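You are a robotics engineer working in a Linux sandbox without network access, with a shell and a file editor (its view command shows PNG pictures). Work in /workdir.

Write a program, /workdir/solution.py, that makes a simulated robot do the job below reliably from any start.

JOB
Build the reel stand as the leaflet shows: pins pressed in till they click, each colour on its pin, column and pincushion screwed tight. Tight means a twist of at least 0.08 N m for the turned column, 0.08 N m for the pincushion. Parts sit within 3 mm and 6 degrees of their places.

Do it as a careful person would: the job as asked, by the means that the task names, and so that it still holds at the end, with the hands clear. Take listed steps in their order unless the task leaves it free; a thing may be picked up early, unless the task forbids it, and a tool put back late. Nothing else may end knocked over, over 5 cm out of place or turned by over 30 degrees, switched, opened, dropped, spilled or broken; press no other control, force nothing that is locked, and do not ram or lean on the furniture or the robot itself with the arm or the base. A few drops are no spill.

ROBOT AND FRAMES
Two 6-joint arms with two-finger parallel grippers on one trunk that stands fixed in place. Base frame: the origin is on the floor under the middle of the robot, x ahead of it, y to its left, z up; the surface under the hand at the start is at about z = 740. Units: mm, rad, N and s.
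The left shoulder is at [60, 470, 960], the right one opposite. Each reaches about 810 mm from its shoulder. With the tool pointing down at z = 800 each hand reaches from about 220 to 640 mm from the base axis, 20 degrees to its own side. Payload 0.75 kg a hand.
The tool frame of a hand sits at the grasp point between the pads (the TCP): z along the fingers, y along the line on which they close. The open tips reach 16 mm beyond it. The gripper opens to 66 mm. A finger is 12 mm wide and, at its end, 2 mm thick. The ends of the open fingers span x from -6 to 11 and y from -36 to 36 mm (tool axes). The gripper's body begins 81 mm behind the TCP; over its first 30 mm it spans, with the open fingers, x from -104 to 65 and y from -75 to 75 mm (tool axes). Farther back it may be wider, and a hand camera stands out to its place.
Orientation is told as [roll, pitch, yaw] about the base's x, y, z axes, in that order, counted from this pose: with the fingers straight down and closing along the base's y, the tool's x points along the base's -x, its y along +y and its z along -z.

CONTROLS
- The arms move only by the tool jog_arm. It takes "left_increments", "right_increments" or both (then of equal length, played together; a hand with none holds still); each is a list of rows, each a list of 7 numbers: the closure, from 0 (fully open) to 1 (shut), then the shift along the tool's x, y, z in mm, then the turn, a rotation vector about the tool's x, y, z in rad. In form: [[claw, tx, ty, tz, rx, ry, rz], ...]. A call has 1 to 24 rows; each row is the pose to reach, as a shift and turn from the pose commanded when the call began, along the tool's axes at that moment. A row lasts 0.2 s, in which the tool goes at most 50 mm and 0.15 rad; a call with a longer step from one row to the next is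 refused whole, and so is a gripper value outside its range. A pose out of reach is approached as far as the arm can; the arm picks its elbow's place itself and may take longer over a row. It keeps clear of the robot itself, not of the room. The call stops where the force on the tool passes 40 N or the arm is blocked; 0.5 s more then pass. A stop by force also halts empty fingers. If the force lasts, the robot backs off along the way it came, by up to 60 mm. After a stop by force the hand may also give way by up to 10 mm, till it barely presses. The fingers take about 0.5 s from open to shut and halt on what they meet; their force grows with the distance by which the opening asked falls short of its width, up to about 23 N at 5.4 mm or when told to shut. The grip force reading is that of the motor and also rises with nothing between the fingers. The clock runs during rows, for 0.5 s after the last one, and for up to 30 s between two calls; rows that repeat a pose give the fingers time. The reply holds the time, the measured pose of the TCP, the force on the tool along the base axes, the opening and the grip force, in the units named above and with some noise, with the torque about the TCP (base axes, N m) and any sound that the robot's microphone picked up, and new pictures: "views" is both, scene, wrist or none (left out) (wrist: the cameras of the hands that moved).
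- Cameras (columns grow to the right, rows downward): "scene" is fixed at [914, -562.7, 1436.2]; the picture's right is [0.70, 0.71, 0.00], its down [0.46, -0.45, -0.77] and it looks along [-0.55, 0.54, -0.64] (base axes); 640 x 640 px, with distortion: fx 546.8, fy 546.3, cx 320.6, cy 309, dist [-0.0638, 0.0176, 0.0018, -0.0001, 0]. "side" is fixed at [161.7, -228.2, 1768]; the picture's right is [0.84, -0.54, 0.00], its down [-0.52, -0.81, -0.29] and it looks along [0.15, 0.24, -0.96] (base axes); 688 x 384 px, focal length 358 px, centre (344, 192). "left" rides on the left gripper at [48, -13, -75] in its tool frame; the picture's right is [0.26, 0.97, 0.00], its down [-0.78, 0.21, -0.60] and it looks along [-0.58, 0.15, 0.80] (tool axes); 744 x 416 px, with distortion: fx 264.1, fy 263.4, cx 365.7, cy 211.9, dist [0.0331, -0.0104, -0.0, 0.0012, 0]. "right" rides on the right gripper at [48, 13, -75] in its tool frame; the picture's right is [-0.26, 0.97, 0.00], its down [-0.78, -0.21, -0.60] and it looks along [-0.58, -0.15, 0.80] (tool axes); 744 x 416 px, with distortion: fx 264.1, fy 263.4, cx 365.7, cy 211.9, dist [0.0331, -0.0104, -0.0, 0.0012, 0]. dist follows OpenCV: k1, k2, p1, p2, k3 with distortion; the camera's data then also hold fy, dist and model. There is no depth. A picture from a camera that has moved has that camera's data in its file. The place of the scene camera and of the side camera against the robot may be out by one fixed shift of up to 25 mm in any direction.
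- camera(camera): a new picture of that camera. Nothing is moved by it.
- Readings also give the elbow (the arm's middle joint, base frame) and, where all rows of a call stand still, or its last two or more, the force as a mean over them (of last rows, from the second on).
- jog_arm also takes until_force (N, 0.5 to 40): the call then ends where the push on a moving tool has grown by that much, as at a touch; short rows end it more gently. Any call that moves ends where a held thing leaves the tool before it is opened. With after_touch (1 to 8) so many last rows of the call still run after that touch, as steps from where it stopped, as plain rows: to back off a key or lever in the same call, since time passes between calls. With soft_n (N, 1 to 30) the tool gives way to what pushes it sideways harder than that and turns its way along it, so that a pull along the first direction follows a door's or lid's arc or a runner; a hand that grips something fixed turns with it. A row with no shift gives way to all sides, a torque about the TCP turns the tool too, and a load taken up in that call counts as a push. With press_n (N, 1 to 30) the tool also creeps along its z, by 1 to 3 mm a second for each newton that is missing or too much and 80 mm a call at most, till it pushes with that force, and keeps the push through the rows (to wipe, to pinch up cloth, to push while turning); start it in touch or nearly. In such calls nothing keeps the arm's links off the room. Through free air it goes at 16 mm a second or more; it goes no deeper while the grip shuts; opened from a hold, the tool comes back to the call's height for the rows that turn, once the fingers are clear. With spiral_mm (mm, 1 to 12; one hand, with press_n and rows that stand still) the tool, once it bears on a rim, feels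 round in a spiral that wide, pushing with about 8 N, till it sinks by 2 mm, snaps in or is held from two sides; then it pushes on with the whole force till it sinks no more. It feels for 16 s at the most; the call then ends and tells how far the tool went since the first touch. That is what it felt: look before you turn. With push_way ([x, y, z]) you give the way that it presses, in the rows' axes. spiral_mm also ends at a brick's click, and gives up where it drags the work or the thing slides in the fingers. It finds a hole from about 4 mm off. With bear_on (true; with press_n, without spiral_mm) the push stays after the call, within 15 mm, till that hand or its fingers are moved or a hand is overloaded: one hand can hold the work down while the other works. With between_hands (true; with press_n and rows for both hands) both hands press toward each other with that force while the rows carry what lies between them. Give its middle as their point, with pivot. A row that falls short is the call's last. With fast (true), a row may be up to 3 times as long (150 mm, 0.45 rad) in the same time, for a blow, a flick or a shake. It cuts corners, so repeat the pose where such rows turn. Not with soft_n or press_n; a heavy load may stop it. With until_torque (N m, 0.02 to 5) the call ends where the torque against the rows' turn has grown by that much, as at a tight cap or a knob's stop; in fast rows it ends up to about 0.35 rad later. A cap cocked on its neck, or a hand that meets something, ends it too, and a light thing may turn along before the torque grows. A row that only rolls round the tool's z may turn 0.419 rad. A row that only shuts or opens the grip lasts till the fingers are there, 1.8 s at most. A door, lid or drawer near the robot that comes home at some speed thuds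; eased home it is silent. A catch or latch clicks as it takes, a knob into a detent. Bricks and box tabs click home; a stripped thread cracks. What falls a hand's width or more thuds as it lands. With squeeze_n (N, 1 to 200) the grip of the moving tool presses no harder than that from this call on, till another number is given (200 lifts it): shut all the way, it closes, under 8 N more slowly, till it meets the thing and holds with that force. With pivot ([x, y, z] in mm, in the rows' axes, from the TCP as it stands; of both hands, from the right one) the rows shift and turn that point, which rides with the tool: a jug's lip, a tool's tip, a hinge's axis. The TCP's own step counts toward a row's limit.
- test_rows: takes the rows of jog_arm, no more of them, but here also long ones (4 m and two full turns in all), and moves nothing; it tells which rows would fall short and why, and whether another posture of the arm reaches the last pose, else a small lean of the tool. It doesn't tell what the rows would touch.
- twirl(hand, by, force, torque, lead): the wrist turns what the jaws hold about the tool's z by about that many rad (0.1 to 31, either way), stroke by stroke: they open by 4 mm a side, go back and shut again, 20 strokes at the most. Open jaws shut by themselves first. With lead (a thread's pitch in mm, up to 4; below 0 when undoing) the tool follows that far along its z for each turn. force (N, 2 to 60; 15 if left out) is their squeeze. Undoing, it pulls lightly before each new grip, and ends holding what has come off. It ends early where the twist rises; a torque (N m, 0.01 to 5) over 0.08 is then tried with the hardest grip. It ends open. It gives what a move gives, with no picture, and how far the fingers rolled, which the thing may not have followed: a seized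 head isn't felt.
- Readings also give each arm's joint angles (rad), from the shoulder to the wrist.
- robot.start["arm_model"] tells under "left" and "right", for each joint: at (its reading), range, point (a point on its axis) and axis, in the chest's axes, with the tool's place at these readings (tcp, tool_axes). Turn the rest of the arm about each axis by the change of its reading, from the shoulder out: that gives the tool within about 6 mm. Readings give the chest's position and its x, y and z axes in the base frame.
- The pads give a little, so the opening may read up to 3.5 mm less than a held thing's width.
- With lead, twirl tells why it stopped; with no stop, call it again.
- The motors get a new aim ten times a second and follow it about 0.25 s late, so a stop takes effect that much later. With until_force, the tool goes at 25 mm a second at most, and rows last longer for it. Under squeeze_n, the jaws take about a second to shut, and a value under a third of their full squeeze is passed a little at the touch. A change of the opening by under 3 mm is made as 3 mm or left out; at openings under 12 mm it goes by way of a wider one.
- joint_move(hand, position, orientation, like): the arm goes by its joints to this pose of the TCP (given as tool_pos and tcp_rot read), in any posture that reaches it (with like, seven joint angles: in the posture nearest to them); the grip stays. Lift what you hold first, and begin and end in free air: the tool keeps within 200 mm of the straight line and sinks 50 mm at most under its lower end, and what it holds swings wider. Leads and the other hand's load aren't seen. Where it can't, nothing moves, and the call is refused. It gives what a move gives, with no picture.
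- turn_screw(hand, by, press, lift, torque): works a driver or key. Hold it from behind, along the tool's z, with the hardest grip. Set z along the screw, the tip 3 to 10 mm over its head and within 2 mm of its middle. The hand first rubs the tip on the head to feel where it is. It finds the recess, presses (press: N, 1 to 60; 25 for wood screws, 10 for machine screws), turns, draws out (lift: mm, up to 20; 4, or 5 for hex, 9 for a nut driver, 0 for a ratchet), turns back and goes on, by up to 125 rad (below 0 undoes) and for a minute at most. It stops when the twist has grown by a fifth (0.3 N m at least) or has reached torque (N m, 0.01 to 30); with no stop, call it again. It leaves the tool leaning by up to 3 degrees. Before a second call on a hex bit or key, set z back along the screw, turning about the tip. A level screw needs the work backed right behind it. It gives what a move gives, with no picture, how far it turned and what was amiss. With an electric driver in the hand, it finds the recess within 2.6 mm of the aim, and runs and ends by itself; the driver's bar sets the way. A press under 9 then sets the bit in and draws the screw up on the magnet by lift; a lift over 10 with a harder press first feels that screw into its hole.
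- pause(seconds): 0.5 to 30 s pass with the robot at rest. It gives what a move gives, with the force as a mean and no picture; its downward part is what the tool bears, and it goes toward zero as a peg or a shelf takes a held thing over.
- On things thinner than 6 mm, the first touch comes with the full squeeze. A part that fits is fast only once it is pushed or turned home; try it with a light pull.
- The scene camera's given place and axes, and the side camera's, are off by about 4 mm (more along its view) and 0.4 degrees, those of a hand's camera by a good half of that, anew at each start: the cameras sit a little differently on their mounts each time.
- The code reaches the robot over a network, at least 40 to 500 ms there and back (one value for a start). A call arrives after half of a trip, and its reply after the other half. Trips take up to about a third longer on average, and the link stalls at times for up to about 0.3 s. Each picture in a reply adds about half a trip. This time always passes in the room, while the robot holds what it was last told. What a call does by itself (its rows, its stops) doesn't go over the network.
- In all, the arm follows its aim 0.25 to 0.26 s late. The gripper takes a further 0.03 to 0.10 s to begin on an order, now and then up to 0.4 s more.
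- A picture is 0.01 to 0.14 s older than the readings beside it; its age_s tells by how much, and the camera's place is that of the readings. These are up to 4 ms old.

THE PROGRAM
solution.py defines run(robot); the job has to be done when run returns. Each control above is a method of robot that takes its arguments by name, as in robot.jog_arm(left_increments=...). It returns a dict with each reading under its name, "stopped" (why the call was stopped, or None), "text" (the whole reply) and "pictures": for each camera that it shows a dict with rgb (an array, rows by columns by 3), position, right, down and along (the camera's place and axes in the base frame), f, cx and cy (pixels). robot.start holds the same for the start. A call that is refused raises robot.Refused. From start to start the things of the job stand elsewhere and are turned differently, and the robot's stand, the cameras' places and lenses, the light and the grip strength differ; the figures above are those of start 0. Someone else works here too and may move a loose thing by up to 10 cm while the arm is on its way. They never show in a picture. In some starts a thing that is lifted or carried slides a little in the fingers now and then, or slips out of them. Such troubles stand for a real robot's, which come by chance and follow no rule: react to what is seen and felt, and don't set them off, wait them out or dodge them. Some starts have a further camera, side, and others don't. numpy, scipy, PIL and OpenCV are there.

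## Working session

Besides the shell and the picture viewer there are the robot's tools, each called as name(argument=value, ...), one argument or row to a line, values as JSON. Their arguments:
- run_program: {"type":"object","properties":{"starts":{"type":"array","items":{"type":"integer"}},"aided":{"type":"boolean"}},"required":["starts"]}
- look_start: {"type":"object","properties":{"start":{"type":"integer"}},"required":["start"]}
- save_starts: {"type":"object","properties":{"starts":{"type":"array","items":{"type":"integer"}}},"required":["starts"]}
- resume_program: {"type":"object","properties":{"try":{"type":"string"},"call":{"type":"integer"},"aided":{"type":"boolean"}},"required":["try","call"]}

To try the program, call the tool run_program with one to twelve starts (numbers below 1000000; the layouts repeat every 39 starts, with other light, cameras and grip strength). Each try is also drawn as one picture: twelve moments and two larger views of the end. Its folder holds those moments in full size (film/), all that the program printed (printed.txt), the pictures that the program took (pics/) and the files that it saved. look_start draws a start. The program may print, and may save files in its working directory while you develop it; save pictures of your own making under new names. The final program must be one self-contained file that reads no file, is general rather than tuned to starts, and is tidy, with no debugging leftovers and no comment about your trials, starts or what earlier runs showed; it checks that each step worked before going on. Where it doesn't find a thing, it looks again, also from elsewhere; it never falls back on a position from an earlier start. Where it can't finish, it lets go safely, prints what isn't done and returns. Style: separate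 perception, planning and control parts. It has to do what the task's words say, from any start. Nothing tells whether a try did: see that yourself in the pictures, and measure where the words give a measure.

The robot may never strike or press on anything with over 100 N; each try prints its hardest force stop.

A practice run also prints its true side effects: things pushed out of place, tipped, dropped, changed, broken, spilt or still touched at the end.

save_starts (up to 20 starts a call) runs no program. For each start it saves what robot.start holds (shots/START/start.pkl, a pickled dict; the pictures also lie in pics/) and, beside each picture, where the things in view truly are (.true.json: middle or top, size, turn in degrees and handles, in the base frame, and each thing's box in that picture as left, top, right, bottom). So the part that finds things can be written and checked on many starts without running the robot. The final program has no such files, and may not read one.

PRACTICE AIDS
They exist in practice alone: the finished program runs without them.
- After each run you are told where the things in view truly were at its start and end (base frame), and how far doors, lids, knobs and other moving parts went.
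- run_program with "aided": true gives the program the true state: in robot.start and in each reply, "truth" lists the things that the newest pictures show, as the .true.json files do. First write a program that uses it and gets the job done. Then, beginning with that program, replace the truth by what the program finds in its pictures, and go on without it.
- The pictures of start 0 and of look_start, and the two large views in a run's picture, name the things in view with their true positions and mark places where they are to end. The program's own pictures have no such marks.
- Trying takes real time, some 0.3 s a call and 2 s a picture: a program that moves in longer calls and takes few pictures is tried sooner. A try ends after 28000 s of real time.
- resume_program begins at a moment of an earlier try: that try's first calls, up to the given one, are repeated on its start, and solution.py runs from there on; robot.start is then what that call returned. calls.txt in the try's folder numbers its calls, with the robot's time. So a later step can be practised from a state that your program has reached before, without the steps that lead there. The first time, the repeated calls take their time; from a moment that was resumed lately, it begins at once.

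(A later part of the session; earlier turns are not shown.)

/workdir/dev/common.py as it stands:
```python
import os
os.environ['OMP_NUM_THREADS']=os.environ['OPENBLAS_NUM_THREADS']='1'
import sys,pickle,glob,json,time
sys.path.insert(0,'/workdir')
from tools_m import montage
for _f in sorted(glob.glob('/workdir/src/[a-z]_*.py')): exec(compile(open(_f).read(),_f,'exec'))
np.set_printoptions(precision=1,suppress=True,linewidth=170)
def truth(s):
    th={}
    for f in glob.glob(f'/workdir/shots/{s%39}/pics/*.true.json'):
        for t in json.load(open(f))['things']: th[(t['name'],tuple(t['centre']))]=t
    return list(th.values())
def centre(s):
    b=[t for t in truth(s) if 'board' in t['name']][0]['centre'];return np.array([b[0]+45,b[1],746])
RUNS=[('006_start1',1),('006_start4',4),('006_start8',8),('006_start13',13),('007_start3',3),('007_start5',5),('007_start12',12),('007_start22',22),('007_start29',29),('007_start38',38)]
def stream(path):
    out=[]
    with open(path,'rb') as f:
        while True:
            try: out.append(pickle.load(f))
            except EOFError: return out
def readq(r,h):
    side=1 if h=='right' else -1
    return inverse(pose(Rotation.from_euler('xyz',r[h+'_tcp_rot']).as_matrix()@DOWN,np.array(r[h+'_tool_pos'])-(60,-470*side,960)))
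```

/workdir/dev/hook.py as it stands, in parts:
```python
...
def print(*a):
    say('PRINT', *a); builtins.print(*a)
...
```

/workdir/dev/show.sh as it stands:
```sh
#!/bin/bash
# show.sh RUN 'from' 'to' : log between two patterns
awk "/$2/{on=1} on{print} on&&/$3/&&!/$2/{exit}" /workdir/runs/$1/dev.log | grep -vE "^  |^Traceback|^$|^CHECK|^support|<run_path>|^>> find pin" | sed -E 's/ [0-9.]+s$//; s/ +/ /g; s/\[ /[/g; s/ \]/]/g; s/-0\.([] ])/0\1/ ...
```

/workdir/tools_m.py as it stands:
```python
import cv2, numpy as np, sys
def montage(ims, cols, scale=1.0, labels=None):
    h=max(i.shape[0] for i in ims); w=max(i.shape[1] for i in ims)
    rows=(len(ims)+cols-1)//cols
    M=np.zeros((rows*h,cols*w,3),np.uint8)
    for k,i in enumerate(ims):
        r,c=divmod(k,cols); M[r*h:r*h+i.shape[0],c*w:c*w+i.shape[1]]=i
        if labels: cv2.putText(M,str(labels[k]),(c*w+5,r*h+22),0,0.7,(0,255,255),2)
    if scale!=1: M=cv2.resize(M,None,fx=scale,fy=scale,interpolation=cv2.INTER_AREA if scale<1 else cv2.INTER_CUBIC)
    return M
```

```bash
cd /workdir; dev/show.sh 017_start56 '=== column' '=== upper' | tail -90
```

```text
settle column 0.70
#104 see r q0.82 n358 tool[0 0.1 0] base[0.5 0.8] | column q0.88 n128 d[-0.1 0.1 0.1] [0 0 0] z0.3 err[0.4 -0.7 0.8] tilt 0/0 yaw -0/-67
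#105 t267 r err[-0.8 0.8 0.5] F[-2 0 2] open38.5
#105 see r q0.79 n290 tool[0.1 -0.1 -0.1] base[0.4 0.5] | column q0.77 n166 d[-0.2 -0.1 0.6] [0 -0.2 -0.1] z0.9 err[-0.1 -0.7 1.4] tilt 0/0 yaw -0/-67
#106 see r q0.82 n246 tool[-0.1 0 0] base[0.3 0.5] | column q0.79 n129 d[-0.1 -0.7 -0.4] [1. -0.1 -0.1] z1.4 err[-0.5 -0.9 0.9] tilt 1/1 yaw 15/-67
#107 t270 r err[-1. -1.3 -2.3] F[1 0 -3] open23.5
#108 t273 r err[-2.4 -1.2 -3.5] F[0 0 -3] open23.5
#108 see r q0.78 n335 tool[0.1 0.2 0] base[0.3 0.7] | column q0.76 n128 d[0 0 -0.1] [0 -0.1 0] z40.2 err[-0.9 -1. 1.7] tilt 1/1 yaw 15/-67
>> plan_put cost 0.8 pitch 5 arc 240
#110 t280 r err[-0.6 -1.5 -2.2] F[-3 -2 1] open23.5
#110 see r q0.70 n421 tool[0.3 -0.2 -0.4] base[0.4 0.3] | column q0.58 n128 d[-0.2 0 0.1] [0 -0.2 0] z41.6 err[0 -0.2 1.1] tilt 1/0 yaw 165/82
#111 t283 r err[0.3 0.8 -0.8] F[2 1 1] open23.5
#111 see r q0.62 n418 tool[0 0.2 0.2] base[0.4 0.2] | column q0.41 n131 d[2.7 0.3 -0.7] [-0.2 1.9 0] z31.1 err[1.3 -1. 1.6] tilt 2/0 yaw 165/83
#112 t285 r err[-0.5 1. 0.3] F[0 0 1] open23.5
#113 t287 r err[0.3 0.1 0.3] F[0 2 1] open23.5
>> line_up miss[0.33 0.16 15.15] offset[0 0]
#114 t289 r err[0.7 0.2 1.7] F[0 0 5] open23.5
#115 t291 r err[1.4 0.6 4.1] F[2 1 10] open23.5
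>> sink column miss[0.71 0.27 13.03] entry 11.9
#116 t293 r err[-1.8 -2.4 -3.8] F[-1 0 -3] open23.5
#116 see r q0.67 n415 tool[-0.2 0.3 -0.6] base[0.4 0.3] | column q0.56 n128 d[-3. 0.4 0.5] [-0.5 -2.3 0] z39.7 err[0.9 -0.8 1.2] tilt 3/3 yaw 165/82
#117 t295 r err[0.4 -0.6 0] F[2 2 1] open23.5
#117 see r q0.64 n416 tool[0.1 -0.3 0.4] base[0.4 0.3] | column q0.44 n132 d[2.4 0.3 -0.5] [-0.3 1.8 0] z31.9 err[1. -1.2 1.3] tilt 2/0 yaw 165/82
#118 t298 r err[0.1 -0.6 -0.3] F[0 1 0] open23.5
>> line_up miss[-0.43 -0.84 14.56] offset[-0.4 -0.2]
#119 t299 r err[-0.2 -0.9 1.4] F[0 -1 6] open23.5
#120 t301 r err[0 -0.8 4.3] F[-2 -1 8] open23.5
>> sink column miss[-0.65 -1.14 13.17] entry 11.9
#121 t303 r err[-2.1 -3. -3.8] F[1 0 -3] open23.5
#121 see r q0.68 n421 tool[0.1 0.2 -0.1] base[0.5 0.3] | column q0.58 n128 d[-2.5 -0.3 0.5] [0.2 -1.8 -0.1] z40.1 err[0.9 -0.5 1.5] tilt 2/2 yaw 165/82
#122 t305 r err[-0.3 -0.2 0.6] F[1 0 1] open23.5
#122 see r q0.64 n424 tool[-0.1 -0.1 0] base[0.4 0.3] | column q0.45 n132 d[2.4 0.5 -0.5] [-0.3 1.8 0] z32.2 err[1.2 -0.8 1.6] tilt 2/0 yaw 165/82
#123 t308 r err[-0.3 0.2 0.6] F[1 1 1] open23.5
>> line_up miss[-0.68 0.9 15.5] offset[-0.4 0.6]
#124 t309 r err[0.1 0.3 1.2] F[0 0 6] open23.5
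#125 t311 r err[0.3 0.3 4.1] F[-1 -1 9] open23.5
>> sink column miss[-0.25 1.07 13.01] entry 11.9
#126 t313 r err[-2.8 -1.8 -4.9] F[0 0 -4] open23.5
#126 see r q0.68 n426 tool[0 0.1 -0.2] base[0.5 0.3] | column q0.57 n128 d[-2.4 -0.5 0.4] [0.3 -1.8 -0.1] z38.9 err[0.2 -0.4 1.4] tilt 2/2 yaw 165/82
#127 t316 r err[-0.1 0.4 0] F[1 1 2] open23.5
#127 see r q0.66 n420 tool[0 -0.3 0.5] base[0.5 0.4] | column q0.47 n131 d[2.5 0.4 -0.5] [-0.3 1.8 0] z32.2 err[1.2 -0.4 1.6] tilt 2/0 yaw 165/82
#128 t318 r err[-0.3 0.7 0.1] F[0 0 1] open23.5
>> line_up miss[0.09 0.24 14.98] offset[0.2 -0.4]
#129 t320 r err[-0.4 0.4 1.5] F[-2 0 5] open23.5
#130 t322 r err[-0.1 0.5 4.4] F[0 0 11] open23.5
>> sink column miss[-0.18 -0.08 13.28] entry 11.9
#131 t324 r err[-2.7 -2.4 -4.8] F[0 0 -3] open23.5
#131 see r q0.67 n420 tool[0 0.2 -0.4] base[0.5 0.3] | column q0.55 n126 d[-2.6 -0.3 0.5] [0.2 -1.9 -0.1] z38.8 err[0.3 -0.8 1.3] tilt 2/2 yaw 165/82
#132 t326 r err[-0.9 -1.2 0.2] F[-1 0 1] open23.5
#132 see r q0.65 n419 tool[0.1 -0.1 0.3] base[0.5 0.3] | column q0.47 n133 d[2.5 0.3 -0.5] [-0.3 1.9 0] z32.0 err[1.5 -0.4 1.5] tilt 2/0 yaw 165/82
#133 t328 r err[-0.9 -0.4 -1.2] F[-3 0 2] open23.5
#134 t330 r err[0.6 -0.3 -1.3] F[0 1 1] open23.5
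>> line_up miss[1.74 -1.35 13.58] offset[1.2 -1.]
#135 t332 r err[0.9 -0.4 -0.6] F[2 1 1] open23.5
#136 t334 r err[0.7 -0.3 0.4] F[-1 -2 2] open23.5
#137 t336 r err[0.5 0 -0.2] F[0 1 3] open23.5
#138 t338 r err[0.5 0.1 2.7] F[1 -1 8] open23.5
>> sink column miss[1.59 -1.27 5.65] entry 11.9
#140 t347 r err[0 -0.8 0.8] F[-2 -2 4] open23.5
#142 t351 r err[-1.6 -2.6 -2.7] F[0 0 -2] open38.5
#144 t362 r err[-1.3 -0.1 -1.6] F[0 1 0] open38.5
#144 see r q0.81 n498 tool[-0.3 0.3 -0.1] base[0.4 0.2] | column q0.66 n128 d[-0.3 0.2 -1.1] [0.1 0.1 0] z20.0 err[-0.6 0.2 0.5] tilt 0/0 yaw -75/-158
#145 t364 r err[0.9 0.1 0.5] F[0 1 1] open38.5
#145 see r q0.71 n498 tool[0.1 -0.2 0.1] base[0.3 0.2] | column q0.59 n178 d[0.1 -0.2 0.6] [0.2 0.3 0] z20.5 err[-0.2 -0.2 1.] tilt 1/0 yaw -75/-158
#148 t376 r err[0.4 -1. 0.8] F[-3 -2 1] open23.5
#151 t388 r err[-1.8 -1. -2.3] F[-2 -2 0] open38.5
#151 see r q0.71 n478 tool[0.1 -0.2 -0.1] base[0.2 0.2] | column q0.62 n159 d[0 -0.2 -0.4] [0 0 0] z20.1 err[-0.2 -0.3 1.6] tilt 1/0 yaw -75/-37
#154 t399 r err[-1.3 -1.1 1.1] F[-5 -4 4] open23.5
#157 t410 r err[-2.1 -1.9 -2.2] F[-5 -3 0] open38.5
#157 see r q0.71 n476 tool[0.1 0.4 0.1] base[-0.3 -0.5] | column q0.56 n156 d[-0.3 -0.6 -0.6] [0.1 0 0] z19.5 err[0.5 -0.1 1.] tilt 1/0 yaw -75/83
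#160 t422 r err[-0.2 -0.4 0.8] F[-3 -3 2] open23.5
#163 t434 r err[-2.9 -2. -1.8] F[-4 -3 0] open38.5
#163 see r q0.70 n479 tool[0.3 -0.1 -0.1] base[-0.5 -0.5] | column q0.55 n155 d[-0.2 -0.2 -0.5] [-0.1 0 0] z19.0 err[0.2 -0.2 1.5] tilt 1/0 yaw -75/-155
#164 t436 r err[-0.1 -0.1 1.] F[1 0 1] open38.5
#164 see r q0.69 n492 tool[-0.4 -0.1 -0.1] base[-0.5 -0.5] | column q0.55 n168 d[0 0 -0.2] [-0.1 -0.1 0] z18.9 err[0.2 -0.1 1.3] tilt 1/0 yaw -75/-155
#167 t447 r err[-0.1 -1.1 0.5] F[-6 -3 3] open23.5
#170 t459 r err[-2.8 -2.2 -2.6] F[-5 -4 1] open38.5
#170 see r q0.72 n479 tool[0.4 0.1 0.2] base[-0.8 -0.6] | column q0.63 n155 d[-0.2 -0.2 -0.6] [0 0 0] z18.2 err[0 -0.3 1.7] tilt 0/0 yaw -75/-34
#171 t461 r err[-0.5 0.1 -0.4] F[0 1 2] open38.5
#171 see r q0.73 n486 tool[-0.2 0 -0.1] base[-0.7 -0.7] | column q0.64 n167 d[0 0 -0.1] [0 -0.1 0] z18.1 err[-0.1 -0.2 1.6] tilt 0/0 yaw -75/-34
#174 t473 r err[0.1 -0.5 1.] F[-5 -3 3] open23.5
#177 t484 r err[-2.7 -1.8 -2.7] F[-5 -4 1] open38.5
#177 see r q0.70 n482 tool[0 -0.3 0] base[-0.7 -0.6] | column q0.60 n154 d[0 -0.1 -0.5] [-0.1 0 0] z17.5 err[0 -0.3 1.] tilt 0/0 yaw -75/86
#178 t487 r err[-1.4 0.2 -0.7] F[1 1 1] open38.5
#178 see r q0.70 n484 tool[-0.1 0.2 0.2] base[-0.7 -0.8] | column q0.59 n162 d[0 -0.1 -0.1] [0 -0.1 0] z17.5 err[-0.1 -0.4 1.] tilt 0/0 yaw -75/86
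#181 t498 r err[-0.4 1.3 -0.6] F[-3 -3 2] open23.5
#184 t510 r err[-0.8 -1. -2.8] F[-1 0 1] open38.5
#184 see r q0.72 n482 tool[0.1 0 -0.2] base[-0.9 -0.7] | column q0.62 n162 d[0 0 0] [0 0 0] z17.4 err[0.9 -0.4 0.9] tilt 0/0 yaw -75/82
#185 t512 r err[-1.9 -0.1 -3.6] F[0 0 -3] open38.5
========== upper tier t512 cpu36
```

```bash
cd /workdir; cat > dev/tr.py <<'E'
exec(open('/workdir/dev/common.py').read())
run=sys.argv[1]; names=sys.argv[2].split(','); a,b=int(sys.argv[3]),int(sys.argv[4])
last=None
for n,name,k,r in stream(f'/workdir/runs/{run}/calls.pkl'):
    if a<=n<=b:
        t=r.get('truth'); o=''
        if t:
            t=t['things'] if isinstance(t,dict) else t
            o=' | '.join(f"{x['name'][-8:]} {np.array(x['centre'])} t{x['tilt']} y{x['yaw']}" for x in t if any(m in x['name'] for m in names))
        print(n,name,f"t{r['time']:.0f}",'tq',r['left_ft_torque'][2],r['right_ft_torque'][2],o,r.get('heard') or '')
E
python dev/tr.py 017_start56 column,foot,base 138 200; ls runs/017_start56; cat runs/017_start56/printed.txt | head
```

```text
138 jog_arm t338 tq 0.01 -0.01 d column [ 494. -190.  828.] t0 y82.0 | and foot [ 494. -190.  760.] t0 y-90.0 
139 jog_arm t343 tq -0.01 0.02 d column [ 494. -190.  827.] t0 y-56.0 | and foot [ 494. -190.  760.] t0 y-90.0 
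140 jog_arm t347 tq 0.02 0.08 d column [ 494. -190.  827.] t0 y-158.0 | and foot [ 494. -190.  760.] t0 y-90.0 
141 jog_arm t349 tq 0.0 -0.02 d column [ 494. -190.  827.] t0 y-158.0 | and foot [ 494. -190.  760.] t0 y-90.0 
142 jog_arm t351 tq -0.02 0.01 d column [ 494. -190.  827.] t0 y-158.0 | and foot [ 494. -190.  760.] t0 y-90.0 
143 jog_arm t358 tq -0.01 -0.01 d column [ 494. -190.  827.] t0 y-158.0 | and foot [ 494. -190.  760.] t0 y-90.0 
144 jog_arm t362 tq -0.01 -0.05 d column [ 494. -190.  827.] t0 y-158.0 | and foot [ 494. -190.  760.] t0 y-90.0 
145 jog_arm t364 tq -0.01 -0.02 d column [ 494. -190.  827.] t0 y-158.0 | and foot [ 494. -190.  760.] t0 y-90.0 
146 jog_arm t366 tq -0.02 0.0 d column [ 494. -190.  827.] t0 y-157.0 | and foot [ 494. -190.  760.] t0 y-90.0 
147 jog_arm t371 tq -0.01 0.01 d column [ 494. -190.  827.] t0 y64.0 | and foot [ 494. -190.  760.] t0 y-90.0 
148 jog_arm t376 tq 0.01 0.08 d column [ 494. -190.  826.] t0 y-37.0 | and foot [ 494. -190.  760.] t0 y-90.0 
149 jog_arm t377 tq -0.01 0.02 d column [ 494. -190.  826.] t0 y-37.0 | and foot [ 494. -190.  760.] t0 y-90.0 
150 jog_arm t383 tq -0.01 -0.04 d column [ 494. -190.  826.] t0 y-37.0 | and foot [ 494. -190.  760.] t0 y-90.0 
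151 jog_arm t388 tq 0.02 -0.07 d column [ 494. -190.  826.] t0 y-37.0 | and foot [ 494. -190.  760.] t0 y-90.0 
152 jog_arm t389 tq 0.01 -0.01 d column [ 493. -191.  826.] t0 y-37.0 | and foot [ 493. -191.  760.] t0 y-90.0 
153 jog_arm t394 tq -0.01 0.07 d column [ 493. -191.  826.] t0 y-176.0 | and foot [ 493. -191.  760.] t0 y-90.0 
154 jog_arm t399 tq 0.0 0.1 d column [ 493. -191.  826.] t0 y83.0 | and foot [ 493. -191.  760.] t0 y-90.0 
155 jog_arm t400 tq -0.01 0.0 d column [ 493. -191.  826.] t0 y83.0 | and foot [ 493. -191.  760.] t0 y-90.0 
156 jog_arm t406 tq 0.01 -0.02 d column [ 493. -191.  826.] t0 y83.0 | and foot [ 493. -191.  760.] t0 y-90.0 
157 jog_arm t410 tq -0.02 -0.06 d column [ 493. -191.  826.] t0 y83.0 | and foot [ 493. -191.  760.] t0 y-90.0 
158 jog_arm t412 tq 0.02 -0.02 d column [ 493. -191.  826.] t0 y83.0 | and foot [ 493. -190.  760.] t0 y-90.0 
159 jog_arm t417 tq -0.03 0.07 d column [ 493. -191.  825.] t0 y-54.0 | and foot [ 493. -191.  760.] t0 y-90.0 
160 jog_arm t422 tq 0.03 0.05 d column [ 493. -191.  825.] t0 y-155.0 | and foot [ 493. -191.  760.] t0 y-90.0 
161 jog_arm t423 tq -0.02 0.01 d column [ 493. -191.  825.] t0 y-155.0 | and foot [ 493. -191.  760.] t0 y-90.0 
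162 jog_arm t429 tq 0.02 0.0 d column [ 493. -191.  825.] t0 y-155.0 | and foot [ 493. -191.  760.] t0 y-90.0 
163 jog_arm t434 tq 0.0 -0.08 d column [ 493. -191.  825.] t0 y-155.0 | and foot [ 493. -191.  760.] t0 y-90.0 
164 jog_arm t436 tq 0.03 -0.07 d column [ 493. -191.  825.] t0 y-155.0 | and foot [ 493. -191.  760.] t0 y-90.0 
165 jog_arm t437 tq 0.0 -0.02 d column [ 493. -191.  825.] t0 y-155.0 | and foot [ 493. -191.  760.] t0 y-90.0 
166 jog_arm t443 tq -0.02 0.05 d column [ 493. -191.  825.] t0 y67.0 | and foot [ 493. -191.  760.] t0 y-90.0 
167 jog_arm t447 tq 0.0 0.06 d column [ 493. -191.  824.] t0 y-34.0 | and foot [ 493. -191.  760.] t0 y-90.0 
168 jog_arm t449 tq -0.01 0.0 d column [ 493. -191.  824.] t0 y-34.0 | and foot [ 493. -191.  760.] t0 y-90.0 
169 jog_arm t454 tq 0.05 -0.03 d column [ 493. -191.  824.] t0 y-34.0 | and foot [ 493. -191.  760.] t0 y-90.0 
170 jog_arm t459 tq 0.04 -0.06 d column [ 493. -191.  824.] t0 y-34.0 | and foot [ 493. -191.  760.] t0 y-90.0 
171 jog_arm t461 tq -0.01 -0.03 d column [ 493. -191.  824.] t0 y-34.0 | and foot [ 493. -191.  760.] t0 y-90.0 
172 jog_arm t463 tq 0.01 -0.05 d column [ 493. -191.  824.] t0 y-34.0 | and foot [ 493. -191.  760.] t0 y-90.0 
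173 jog_arm t468 tq 0.03 0.07 d column [ 493. -191.  824.] t0 y-172.0 | and foot [ 493. -191.  760.] t0 y-90.0 
174 jog_arm t473 tq -0.01 0.19 d column [ 493. -191.  824.] t0 y86.0 | and foot [ 493. -191.  760.] t0 y-90.0 
175 jog_arm t474 tq 0.0 0.02 d column [ 493. -191.  824.] t0 y86.0 | and foot [ 493. -191.  760.] t0 y-90.0 
176 jog_arm t480 tq 0.02 -0.04 d column [ 493. -191.  824.] t0 y86.0 | and foot [ 493. -191.  760.] t0 y-90.0 
177 jog_arm t484 tq -0.01 -0.01 d column [ 493. -191.  824.] t0 y86.0 | and foot [ 493. -191.  760.] t0 y-90.0 
178 jog_arm t487 tq 0.01 -0.05 d column [ 493. -191.  824.] t0 y86.0 | and foot [ 493. -191.  760.] t0 y-90.0 
179 jog_arm t488 tq -0.02 -0.03 d column [ 492. -191.  824.] t0 y86.0 | and foot [ 492. -191.  760.] t0 y-90.0 
180 jog_arm t494 tq 0.0 0.32 d column [ 492. -191.  824.] t0 y82.0 | and foot [ 492. -191.  760.] t0 y-90.0 
181 jog_arm t498 tq -0.02 0.32 d column [ 492. -191.  824.] t0 y82.0 | and foot [ 492. -191.  760.] t0 y-90.0 
182 jog_arm t500 tq -0.05 0.01 d column [ 492. -191.  824.] t0 y82.0 | and foot [ 492. -191.  760.] t0 y-90.0 
183 jog_arm t506 tq -0.01 -0.03 d column [ 492. -191.  824.] t0 y82.0 | and foot [ 492. -191.  760.] t0 y-90.0 
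184 jog_arm t510 tq 0.02 -0.06 d column [ 492. -191.  824.] t0 y82.0 | and foot [ 492. -191.  760.] t0 y-90.0 
185 jog_arm t512 tq -0.01 0.0 d column [ 492. -191.  824.] t0 y82.0 | and foot [ 492. -191.  760.] t0 y-90.0 
186 jog_arm t520 tq -0.02 0.01 d column [ 492. -191.  824.] t0 y82.0 | and foot [ 492. -191.  760.] t0 y-90.0 
187 jog_arm t525 tq -0.02 0.06 d column [ 492. -191.  824.] t0 y82.0 | and foot [ 492. -191.  760.] t0 y-90.0 
188 jog_arm t528 tq 0.02 -0.03 d column [ 492. -191.  824.] t0 y82.0 | and foot [ 492. -191.  760.] t0 y-90.0 
189 jog_arm t531 tq 0.0 -0.02 d column [ 492. -191.  824.] t0 y82.0 | and foot [ 492. -191.  760.] t0 y-90.0 
190 jog_arm t532 tq -0.01 -0.06 d column [ 492. -191.  824.] t0 y82.0 | and foot [ 492. -191.  760.] t0 y-90.0 
191 jog_arm t534 tq 0.0 -0.01 d column [ 492. -191.  824.] t0 y82.0 
192 jog_arm t536 tq 0.01 -0.04 d column [ 492. -191.  824.] t0 y82.0 | and foot [ 492. -191.  760.] t0 y-90.0 
193 jog_arm t542 tq -0.04 -0.05 d column [ 492. -191.  824.] t0 y82.0 | and foot [ 492. -191.  760.] t0 y-90.0 
194 jog_arm t544 tq -0.02 0.01 d column [ 492. -191.  824.] t0 y82.0 | and foot [ 492. -191.  760.] t0 y-90.0 
195 jog_arm t546 tq -0.02 -0.01 d column [ 492. -191.  824.] t0 y82.0 | and foot [ 492. -191.  760.] t0 y-90.0 
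196 jog_arm t548 tq 0.02 0.01 d column [ 492. -191.  824.] t0 y82.0 | and foot [ 492. -191.  760.] t0 y-90.0 
197 jog_arm t550 tq -0.02 0.05 d column [ 492. -191.  824.] t0 y82.0 | and foot [ 492. -191.  760.] t0 y-90.0 
198 jog_arm t552 tq -0.02 0.0 d column [ 492. -191.  824.] t0 y82.0 | and foot [ 492. -191.  760.] t0 y-90.0 
199 jog_arm t554 tq -0.02 0.0 d column [ 492. -191.  824.] t0 y82.0 | and foot [ 492. -191.  760.] t0 y-90.0 
200 jog_arm t556 tq 0.0 0.01 d column [ 492. -191.  824.] t0 y82.0 | and foot [ 492. -191.  760.] t0 y-90.0 
calls.pkl
calls.txt
dev.log
film
film.png
moves.pkl
pics
printed.txt
see
solution.py
state
survey.pkl
column: the column cannot be brought over its place
column: the column does not go in
thimble: the thimble lies otherwise than it seemed
thimble: the thimble lies otherwise than it seemed
thimble: the thimble lies otherwise than it seemed
GIVEN UP thimble did not work out
pincushion: the right arm was stopped: stopped in row 14 (right hand): the held thing left the tool; the commanded pose is now the measured one
pincushion: the right arm was stopped: stopped in row 22 (right hand): the held thing left the tool; the commanded pose is now the measured one
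pincushion: the right arm was stopped: stopped in row 14 (right hand): the held thing left the tool; the commanded pose is now the measured one
GIVEN UP pincushion did not work out
```

```bash
cd /workdir; python dev/tr.py 017_start56 column,foot,tier,cushion 262 360 | cut -c1-250 | sed -E 's/jog_arm //; s/ +/ /g' | awk 'NR%2==1' | tail -52; dev/show.sh 017_start56 '=== pincushion' 'END' | grep -v "^#[0-9]* t" | head -50
```

```text
262 joint_move t714 tq -0.01 0.01 per tier [ 493. -190. 857.] t0 y-86.0 | d column [ 492. -191. 824.] t0 y82.0 | ncushion [ 342. -214. 766.] t0 y125.0 | and foot [ 492. -191. 760.] t0 y-90.0 
264 t726 tq 0.0 -0.06 per tier [ 493. -190. 857.] t0 y-86.0 | d column [ 492. -191. 824.] t0 y82.0 | ncushion [ 342. -214. 766.] t0 y125.0 | and foot [ 492. -191. 760.] t0 y-90.0 
266 t730 tq 0.01 -0.05 per tier [ 493. -190. 857.] t0 y-86.0 | d column [ 492. -191. 824.] t0 y82.0 | ncushion [ 342. -214. 766.] t0 y125.0 | and foot [ 492. -191. 760.] t0 y-90.0 
268 t736 tq 0.04 0.03 per tier [ 493. -190. 857.] t0 y-86.0 | d column [ 492. -191. 824.] t0 y82.0 | ncushion [ 342. -214. 766.] t0 y125.0 | and foot [ 492. -191. 760.] t0 y-90.0 
270 t740 tq -0.02 0.0 per tier [ 493. -190. 857.] t0 y-86.0 | d column [ 492. -191. 824.] t0 y82.0 | ncushion [ 342. -214. 766.] t0 y125.0 | and foot [ 492. -191. 760.] t0 y-90.0 
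272 t748 tq 0.01 0.03 per tier [ 493. -190. 857.] t0 y-86.0 | d column [ 492. -191. 824.] t0 y82.0 | ncushion [ 342. -214. 766.] t0 y125.0 
274 t752 tq -0.01 0.0 per tier [ 493. -190. 857.] t0 y-86.0 | d column [ 492. -191. 824.] t0 y82.0 | ncushion [ 342. -214. 766.] t0 y125.0 
276 t756 tq 0.01 0.0 per tier [ 493. -190. 857.] t0 y-86.0 | d column [ 492. -191. 824.] t0 y82.0 | ncushion [ 343. -214. 771.] t0 y126.0 
278 t763 tq -0.01 -0.01 per tier [ 493. -190. 857.] t0 y-86.0 | d column [ 492. -191. 824.] t0 y82.0 | ncushion [ 490. -189. 920.] t2 y-159.0 | and foot [ 492. -191. 760.] t0 y-90.0 
280 t768 tq -0.01 0.01 per tier [ 493. -190. 857.] t0 y-86.0 | d column [ 492. -191. 824.] t0 y82.0 | ncushion [ 494. -192. 909.] t4 y-159.0 | and foot [ 492. -191. 760.] t0 y-90.0 
282 t771 tq 0.06 0.03 per tier [ 493. -190. 857.] t0 y-86.0 | d column [ 492. -191. 824.] t0 y82.0 | ncushion [ 495. -193. 905.] t4 y-159.0 | and foot [ 492. -191. 760.] t0 y-90.0 
284 t775 tq -0.02 -0.05 per tier [ 493. -191. 857.] t0 y-86.0 | d column [ 493. -191. 824.] t0 y82.0 | ncushion [ 494. -191. 901.] t4 y-159.0 | and foot [ 493. -191. 760.] t0 y-90.0 
286 t785 tq -0.04 0.04 per tier [ 493. -191. 857.] t0 y-87.0 | d column [ 492. -191. 824.] t0 y82.0 | ncushion [ 492. -190. 901.] t4 y-39.0 | and foot [ 492. -191. 760.] t0 y-90.0 
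288 t789 tq 0.01 0.0 per tier [ 493. -191. 857.] t0 y-87.0 | d column [ 492. -191. 824.] t0 y82.0 | ncushion [ 492. -191. 900.] t0 y-39.0 | and foot [ 492. -191. 760.] t0 y-90.0 
290 t799 tq -0.03 -0.04 per tier [ 493. -191. 857.] t0 y-87.0 | d column [ 492. -191. 824.] t0 y82.0 | ncushion [ 492. -191. 900.] t0 y-39.0 | and foot [ 492. -191. 760.] t0 y-90.0 
292 t804 tq 0.0 -0.03 per tier [ 493. -190. 857.] t0 y-86.0 | d column [ 493. -191. 824.] t0 y82.0 | ncushion [ 493. -190. 900.] t0 y-39.0 | and foot [ 493. -191. 760.] t0 y-90.0 
294 t814 tq 0.02 0.07 per tier [ 493. -190. 857.] t0 y-86.0 | d column [ 492. -191. 824.] t0 y82.0 | ncushion [ 492. -191. 900.] t0 y82.0 | and foot [ 492. -191. 760.] t0 y-90.0 
296 t821 tq 0.0 -0.03 per tier [ 493. -190. 857.] t0 y-86.0 | d column [ 492. -191. 824.] t0 y82.0 | ncushion [ 492. -191. 900.] t0 y81.0 | and foot [ 492. -191. 760.] t0 y-90.0 
298 t828 tq 0.02 -0.03 per tier [ 493. -190. 857.] t0 y-86.0 | d column [ 492. -191. 824.] t0 y82.0 | ncushion [ 492. -191. 900.] t0 y81.0 | and foot [ 492. -191. 760.] t0 y-90.0 
300 t835 tq -0.03 0.06 per tier [ 493. -190. 857.] t0 y-86.0 | d column [ 492. -191. 824.] t0 y82.0 | ncushion [ 492. -191. 899.] t0 y-57.0 | and foot [ 492. -191. 760.] t0 y-90.0 
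302 t841 tq -0.04 0.02 per tier [ 493. -190. 857.] t0 y-86.0 | d column [ 492. -191. 824.] t0 y82.0 | ncushion [ 492. -191. 899.] t0 y-158.0 | and foot [ 492. -191. 760.] t0 y-90.0 
304 t852 tq 0.04 -0.04 per tier [ 493. -190. 857.] t0 y-86.0 | d column [ 492. -191. 824.] t0 y82.0 | ncushion [ 492. -191. 899.] t0 y-158.0 | and foot [ 492. -191. 760.] t0 y-90.0 
306 t856 tq -0.03 -0.01 per tier [ 493. -191. 857.] t0 y-86.0 | d column [ 492. -191. 824.] t0 y82.0 | ncushion [ 492. -191. 899.] t0 y-158.0 | and foot [ 492. -191. 760.] t0 y-90.0 
308 t866 tq 0.03 0.07 per tier [ 492. -191. 857.] t0 y-86.0 | d column [ 492. -191. 824.] t0 y82.0 | ncushion [ 492. -191. 898.] t0 y-38.0 | and foot [ 492. -191. 760.] t0 y-90.0 
310 t873 tq -0.03 -0.06 per tier [ 493. -191. 857.] t0 y-86.0 | d column [ 492. -191. 824.] t0 y82.0 | ncushion [ 492. -191. 898.] t0 y-38.0 | and foot [ 492. -191. 760.] t0 y-90.0 
312 t880 tq 0.01 -0.09 per tier [ 493. -191. 857.] t0 y-86.0 | d column [ 492. -191. 824.] t0 y82.0 | ncushion [ 492. -191. 898.] t0 y-38.0 | and foot [ 492. -191. 760.] t0 y-90.0 
314 t887 tq 0.01 0.05 per tier [ 492. -191. 857.] t0 y-86.0 | d column [ 492. -191. 824.] t0 y82.0 | ncushion [ 492. -191. 898.] t0 y-176.0 | and foot [ 492. -191. 760.] t0 y-90.0 
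316 t893 tq 0.0 -0.06 per tier [ 492. -191. 857.] t0 y-86.0 | d column [ 492. -191. 824.] t0 y82.0 | ncushion [ 492. -191. 898.] t0 y82.0 | and foot [ 492. -191. 760.] t0 y-90.0 
318 t903 tq 0.02 0.0 per tier [ 492. -191. 857.] t0 y-86.0 | d column [ 492. -191. 824.] t0 y82.0 | ncushion [ 492. -191. 898.] t0 y82.0 | and foot [ 492. -191. 760.] t0 y-90.0 
320 t908 tq 0.0 -0.03 per tier [ 492. -191. 857.] t0 y-86.0 | d column [ 492. -191. 824.] t0 y82.0 | ncushion [ 492. -191. 898.] t0 y82.0 | and foot [ 492. -191. 760.] t0 y-90.0 
322 t918 tq 0.02 0.1 per tier [ 492. -191. 857.] t0 y-86.0 | d column [ 492. -191. 824.] t0 y82.0 | ncushion [ 492. -191. 897.] t0 y-157.0 | and foot [ 492. -191. 760.] t0 y-90.0 
324 t925 tq 0.03 -0.03 per tier [ 492. -191. 857.] t0 y-86.0 | d column [ 492. -191. 824.] t0 y82.0 | ncushion [ 492. -191. 897.] t0 y-157.0 | and foot [ 492. -191. 760.] t0 y-90.0 
326 t932 tq -0.01 -0.02 per tier [ 492. -191. 857.] t0 y-86.0 | d column [ 492. -191. 824.] t0 y82.0 | ncushion [ 492. -191. 897.] t0 y-157.0 | and foot [ 492. -191. 760.] t0 y-90.0 
328 t938 tq -0.02 0.07 per tier [ 492. -191. 857.] t0 y-86.0 | d column [ 492. -191. 824.] t0 y82.0 | ncushion [ 492. -191. 897.] t0 y64.0 | and foot [ 492. -191. 760.] t0 y-90.0 
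330 t944 tq 0.02 -0.05 per tier [ 492. -191. 857.] t0 y-86.0 | d column [ 492. -191. 824.] t0 y82.0 | ncushion [ 492. -191. 896.] t0 y-37.0 | and foot [ 492. -191. 760.] t0 y-90.0 
332 t954 tq -0.02 -0.03 per tier [ 492. -191. 857.] t0 y-86.0 | d column [ 492. -191. 824.] t0 y82.0 | ncushion [ 492. -191. 896.] t0 y-37.0 | and foot [ 492. -191. 760.] t0 y-90.0 
334 t962 tq 0.0 0.59 per tier [ 492. -191. 857.] t0 y-87.0 | d column [ 492. -191. 824.] t0 y82.0 | ncushion [ 492. -191. 896.] t0 y-174.0 | and foot [ 492. -191. 760.] t0 y-90.0 
336 t968 tq -0.03 0.02 per tier [ 493. -191. 857.] t0 y-87.0 | d column [ 492. -191. 824.] t0 y82.0 | ncushion [ 492. -191. 896.] t0 y156.0 | and foot [ 492. -191. 760.] t0 y-90.0 
338 t978 tq -0.04 -0.07 per tier [ 493. -191. 857.] t0 y-87.0 | d column [ 492. -191. 824.] t0 y82.0 | ncushion [ 492. -191. 896.] t0 y156.0 | and foot [ 492. -191. 760.] t0 y-90.0 
340 t982 tq 0.0 -0.01 per tier [ 492. -191. 857.] t0 y-87.0 | d column [ 492. -191. 824.] t0 y82.0 | ncushion [ 492. -191. 896.] t0 y156.0 | and foot [ 492. -191. 760.] t0 y-90.0 
342 t988 tq -0.01 -0.02 per tier [ 492. -199. 862.] t4 y-82.0 | d column [ 492. -197. 829.] t4 y86.0 | ncushion [ 492. -202. 901.] t4 y161.0 | and foot [ 492. -192. 765.] t4 y-90.0 
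344 joint_move t992 tq 0.01 -0.04 per tier [ 492. -190. 857.] t0 y-82.0 | d column [ 492. -191. 824.] t0 y86.0 | ncushion [ 492. -191. 896.] t0 y161.0 | and foot [ 492. -191. 760.] t0 y-90.0 
346 t999 tq 0.01 -0.02 per tier [ 492. -190. 857.] t0 y-82.0 | d column [ 492. -191. 824.] t0 y86.0 | ncushion [ 492. -191. 896.] t0 y161.0 | and foot [ 492. -191. 760.] t0 y-90.0 
348 t1007 tq 0.01 0.01 per tier [ 481. -200. 869.] t8 y-86.0 | d column [ 484. -198. 836.] t8 y83.0 | ncushion [ 476. -203. 908.] t8 y156.0 | and foot [ 491. -192. 773.] t8 y-90.0 
350 t1011 tq -0.01 0.03 per tier [ 489. -191. 860.] t2 y-87.0 | d column [ 490. -191. 827.] t2 y82.0 | ncushion [ 487. -191. 899.] t2 y156.0 | and foot [ 492. -191. 763.] t2 y-91.0 
352 t1018 tq -0.02 -0.03 per tier [ 489. -191. 860.] t2 y-87.0 | d column [ 490. -191. 827.] t2 y82.0 | ncushion [ 487. -191. 899.] t2 y156.0 | and foot [ 492. -191. 763.] t2 y-91.0 
354 t1023 tq -0.03 0.03 per tier [ 489. -190. 860.] t2 y-87.0 | d column [ 490. -191. 827.] t2 y82.0 | ncushion [ 487. -190. 899.] t2 y156.0 | and foot [ 492. -191. 763.] t2 y-91.0 
356 t1028 tq 0.0 0.0 per tier [ 489. -181. 866.] t6 y-62.0 | d column [ 490. -184. 832.] t6 y107.0 | ncushion [ 487. -178. 904.] t6 y-180.0 | and foot [ 493. -190. 769.] t6 y-91.0 
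358 joint_move t1031 tq -0.02 -0.02 per tier [ 489. -190. 860.] t2 y-62.0 | d column [ 490. -191. 827.] t2 y107.0 | ncushion [ 487. -190. 899.] t2 y-180.0 | and foot [ 493. -191. 763.] t2 y-91.0 
========== pincushion t741 cpu67
>> plan pincushion cost 2.8 right pitch 0 to [0.95 -1.52 129.86]
#273 see r q0.93 n410 tool[0 -0.2 -0.6] base[-0.3 -0.7]
settle pincushion 0.53
#273 see r q0.83 n539 tool[0 0 -0.1] base[-0.5 -0.7] | pincushion q0.53 n129 d[-0.1 -0.1 0.2] [0 0 0] z0.3 err[-0.3 -0.3 0.3] tilt 0/0 yaw -0/125
#274 see r q0.65 n372 tool[-0.1 -0.6 -0.2] base[-0.5 -0.7] | pincushion q0.39 n167 d[-0.1 -0.1 0.2] [-0.1 0 0] z0.5 err[-0.4 -0.3 0.5] tilt 0/0 yaw -0/125
#275 see r q0.66 n314 tool[0 0 -0.1] base[-0.6 -0.6] | pincushion q0.39 n130 d[-0.3 -0.1 0] [0.3 0.6 0] z0.4 err[-0.2 -0.1 0.4] tilt 1/0 yaw -0/125
#277 see r q0.81 n451 tool[-0.5 0.3 -0.1] base[-0.4 -0.6] | pincushion q0.54 n138 d[0.5 0.1 -0.2] [-0.1 1. 0] z39.8 err[0.2 -0.3 0.8] tilt 2/0 yaw -0/125
>> plan_put cost 0.8 pitch 2 arc 240
#278 see r q0.76 n383 tool[-0.7 0.7 1.] base[-0.7 -0.8] | pincushion q0.45 n142 d[-2. -0.1 2.4] [-0.4 1.8 0] z153.0 err[-2.2 1.1 -1.] tilt 2/2 yaw 75/-159
#279 see r q0.76 n383 tool[0.2 0 -0.2] base[-0.7 -0.8] | pincushion q0.47 n142 d[-0.2 0 0.2] [-0.2 -0.1 0] z142.1 err[-2.4 1.9 -1.9] tilt 0/4 yaw 75/-159
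>> line_up miss[-0.41 0.04 11.72] offset[0 0]
>> sink pincushion miss[-1.07 1.09 3.73] entry 9.5
#290 see r q0.74 n383 tool[0.4 -0.3 0] base[-0.6 -1.1] | pincushion q0.40 n129 d[-1.2 1.3 -1.9] [-0.6 -0.6 0] z131.8 err[-1.1 1.4 -2.2] tilt 1/0 yaw -165/-39
#291 see r q0.68 n417 tool[0 0.1 -0.1] base[-0.7 -0.9] | pincushion q0.33 n181 d[-0.3 0.3 0.5] [-0.4 -0.5 0] z132.3 err[-1.6 1.8 -1.7] tilt 1/0 yaw -165/-39
#297 see r q0.68 n395 tool[0.1 0.2 -0.1] base[-0.8 -0.8] | pincushion q0.30 n168 d[-0.1 -0.1 -0.3] [0 -0.1 0] z132.0 err[-1.7 1.6 -2.] tilt 1/0 yaw -165/81
#298 see r q0.69 n412 tool[-0.3 -0.1 0.2] base[-0.9 -0.8] | pincushion q0.35 n180 d[0.1 0.2 0] [-0.2 -0.1 0] z132.0 err[-1.6 1.9 -2.] tilt 2/0 yaw -165/81
#304 see r q0.68 n403 tool[0.1 0.1 0.1] base[-0.9 -0.8] | pincushion q0.32 n174 d[-0.2 -0.2 -0.5] [0 -0.1 0] z131.5 err[-1.8 1.7 -1.5] tilt 2/0 yaw -165/-158
#305 see r q0.69 n407 tool[0 0 0] base[-1. -0.8] | pincushion q0.36 n179 d[0.1 0 -0.2] [-0.1 -0.1 0] z131.3 err[-1.7 1.8 -1.7] tilt 2/0 yaw -165/-158
#311 see r q0.69 n397 tool[0.1 0.2 0] base[-1. -0.9] | pincushion q0.33 n171 d[-0.1 -0.2 -0.4] [0 -0.1 0] z130.9 err[-1.9 1.6 -1.1] tilt 2/0 yaw -165/-38
#312 see r q0.69 n411 tool[-0.2 -0.3 0] base[-1. -0.8] | pincushion q0.35 n181 d[0.2 0 -0.1] [-0.2 -0.1 0] z130.9 err[-1.8 1.7 -1.2] tilt 2/0 yaw -165/-38
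#318 see r q0.69 n394 tool[0.1 0.1 0.1] base[-1. -0.8] | pincushion q0.33 n167 d[0 -0.2 -0.6] [0 -0.1 0] z130.2 err[-1.9 1.6 -1.8] tilt 2/0 yaw -165/82
#319 see r q0.68 n406 tool[-0.1 0.1 -0.1] base[-1. -1.] | pincushion q0.34 n179 d[0.1 0 -0.1] [-0.1 -0.1 0] z130.1 err[-1.8 1.6 -1.9] tilt 2/0 yaw -165/82
#325 see r q0.69 n404 tool[0 0 -0.1] base[-1. -0.9] | pincushion q0.34 n175 d[-0.1 -0.1 -0.5] [0 -0.1 0] z129.7 err[-1.9 1.5 -1.3] tilt 2/0 yaw -165/-157
#326 see r q0.70 n411 tool[-0.1 -0.1 -0.1] base[-1.1 -0.9] | pincushion q0.39 n182 d[0.2 0.1 -0.1] [-0.1 -0.1 0] z129.6 err[-1.7 1.7 -1.4] tilt 3/0 yaw -165/-157
#332 see r q0.70 n408 tool[0.1 0.1 0.1] base[-1. -0.9] | pincushion q0.37 n178 d[0 -0.1 -0.5] [0 -0.1 0] z129.1 err[-1.8 1.6 -0.9] tilt 3/0 yaw -165/-37
#338 see r q0.67 n402 tool[0.1 -0.2 -0.1] base[-0.9 -0.8] | pincushion q0.30 n175 d[0.1 0.1 -0.4] [0 0 0] z128.7 err[-1.7 1.6 -1.3] tilt 3/0 yaw -165/156
#339 see r q0.70 n410 tool[-0.2 0.1 -0.1] base[-0.8 -0.8] | pincushion q0.38 n183 d[0.2 0.1 -0.1] [-0.1 -0.1 0] z128.6 err[-1.5 1.8 -1.4] tilt 3/0 yaw -165/156
#341 jog_arm !!! stopped in row 14 (right hand): the held thing left the tool; the commanded pose is now the measured one None
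PRINT pincushion: the right arm was stopped: stopped in row 14 (right hand): the held thing left the tool; the commanded pose is now the measured one
#345 see r q0.73 n377 tool[0 0.3 0.4] base[-0.5 -0.3] | pincushion q0.38 n127 d[-0.2 0 -1.1] [0.1 -0.1 0] z127.5 err[-1.7 1.7 -2.5] tilt 3/0 yaw -165/161
#346 see r q0.65 n392 tool[0.3 -0.3 -0.1] base[-0.7 -0.1] | pincushion q0.34 n183 d[-0.2 0 0.8] [0 -0.2 0] z128.3 err[-2. 1.7 -1.7] tilt 3/0 yaw -165/161
#348 jog_arm !!! stopped in row 22 (right hand): the held thing left the tool; the commanded pose is now the measured one None
PRINT pincushion: the right arm was stopped: stopped in row 22 (right hand): the held thing left the tool; the commanded pose is now the measured one
#352 see r q0.61 n379 tool[0.2 0.6 -0.3] base[0.1 -0.4] | pincushion q0.10 n130 d[-0.6 -0.4 1.1] [0.2 -0.4 0] z129.5 err[2.2 1.3 -3.6] tilt 3/2 yaw -164/156
#353 see r q0.50 n388 tool[-0.3 -0.4 0.2] base[0.7 0.3] | pincushion q0.09 n182 d[0.1 -0.1 0.6] [0.1 0.1 0] z130.1 err[2.4 1.1 -2.9] tilt 3/2 yaw -164/156
#355 jog_arm !!! stopped in row 14 (right hand): the held thing left the tool; the commanded pose is now the measured one None
PRINT pincushion: the right arm was stopped: stopped in row 14 (right hand): the held thing left the tool; the commanded pose is now the measured one
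PRINT GIVEN UP pincushion did not work out
END cpu 75.326292375 t 1035.9
```

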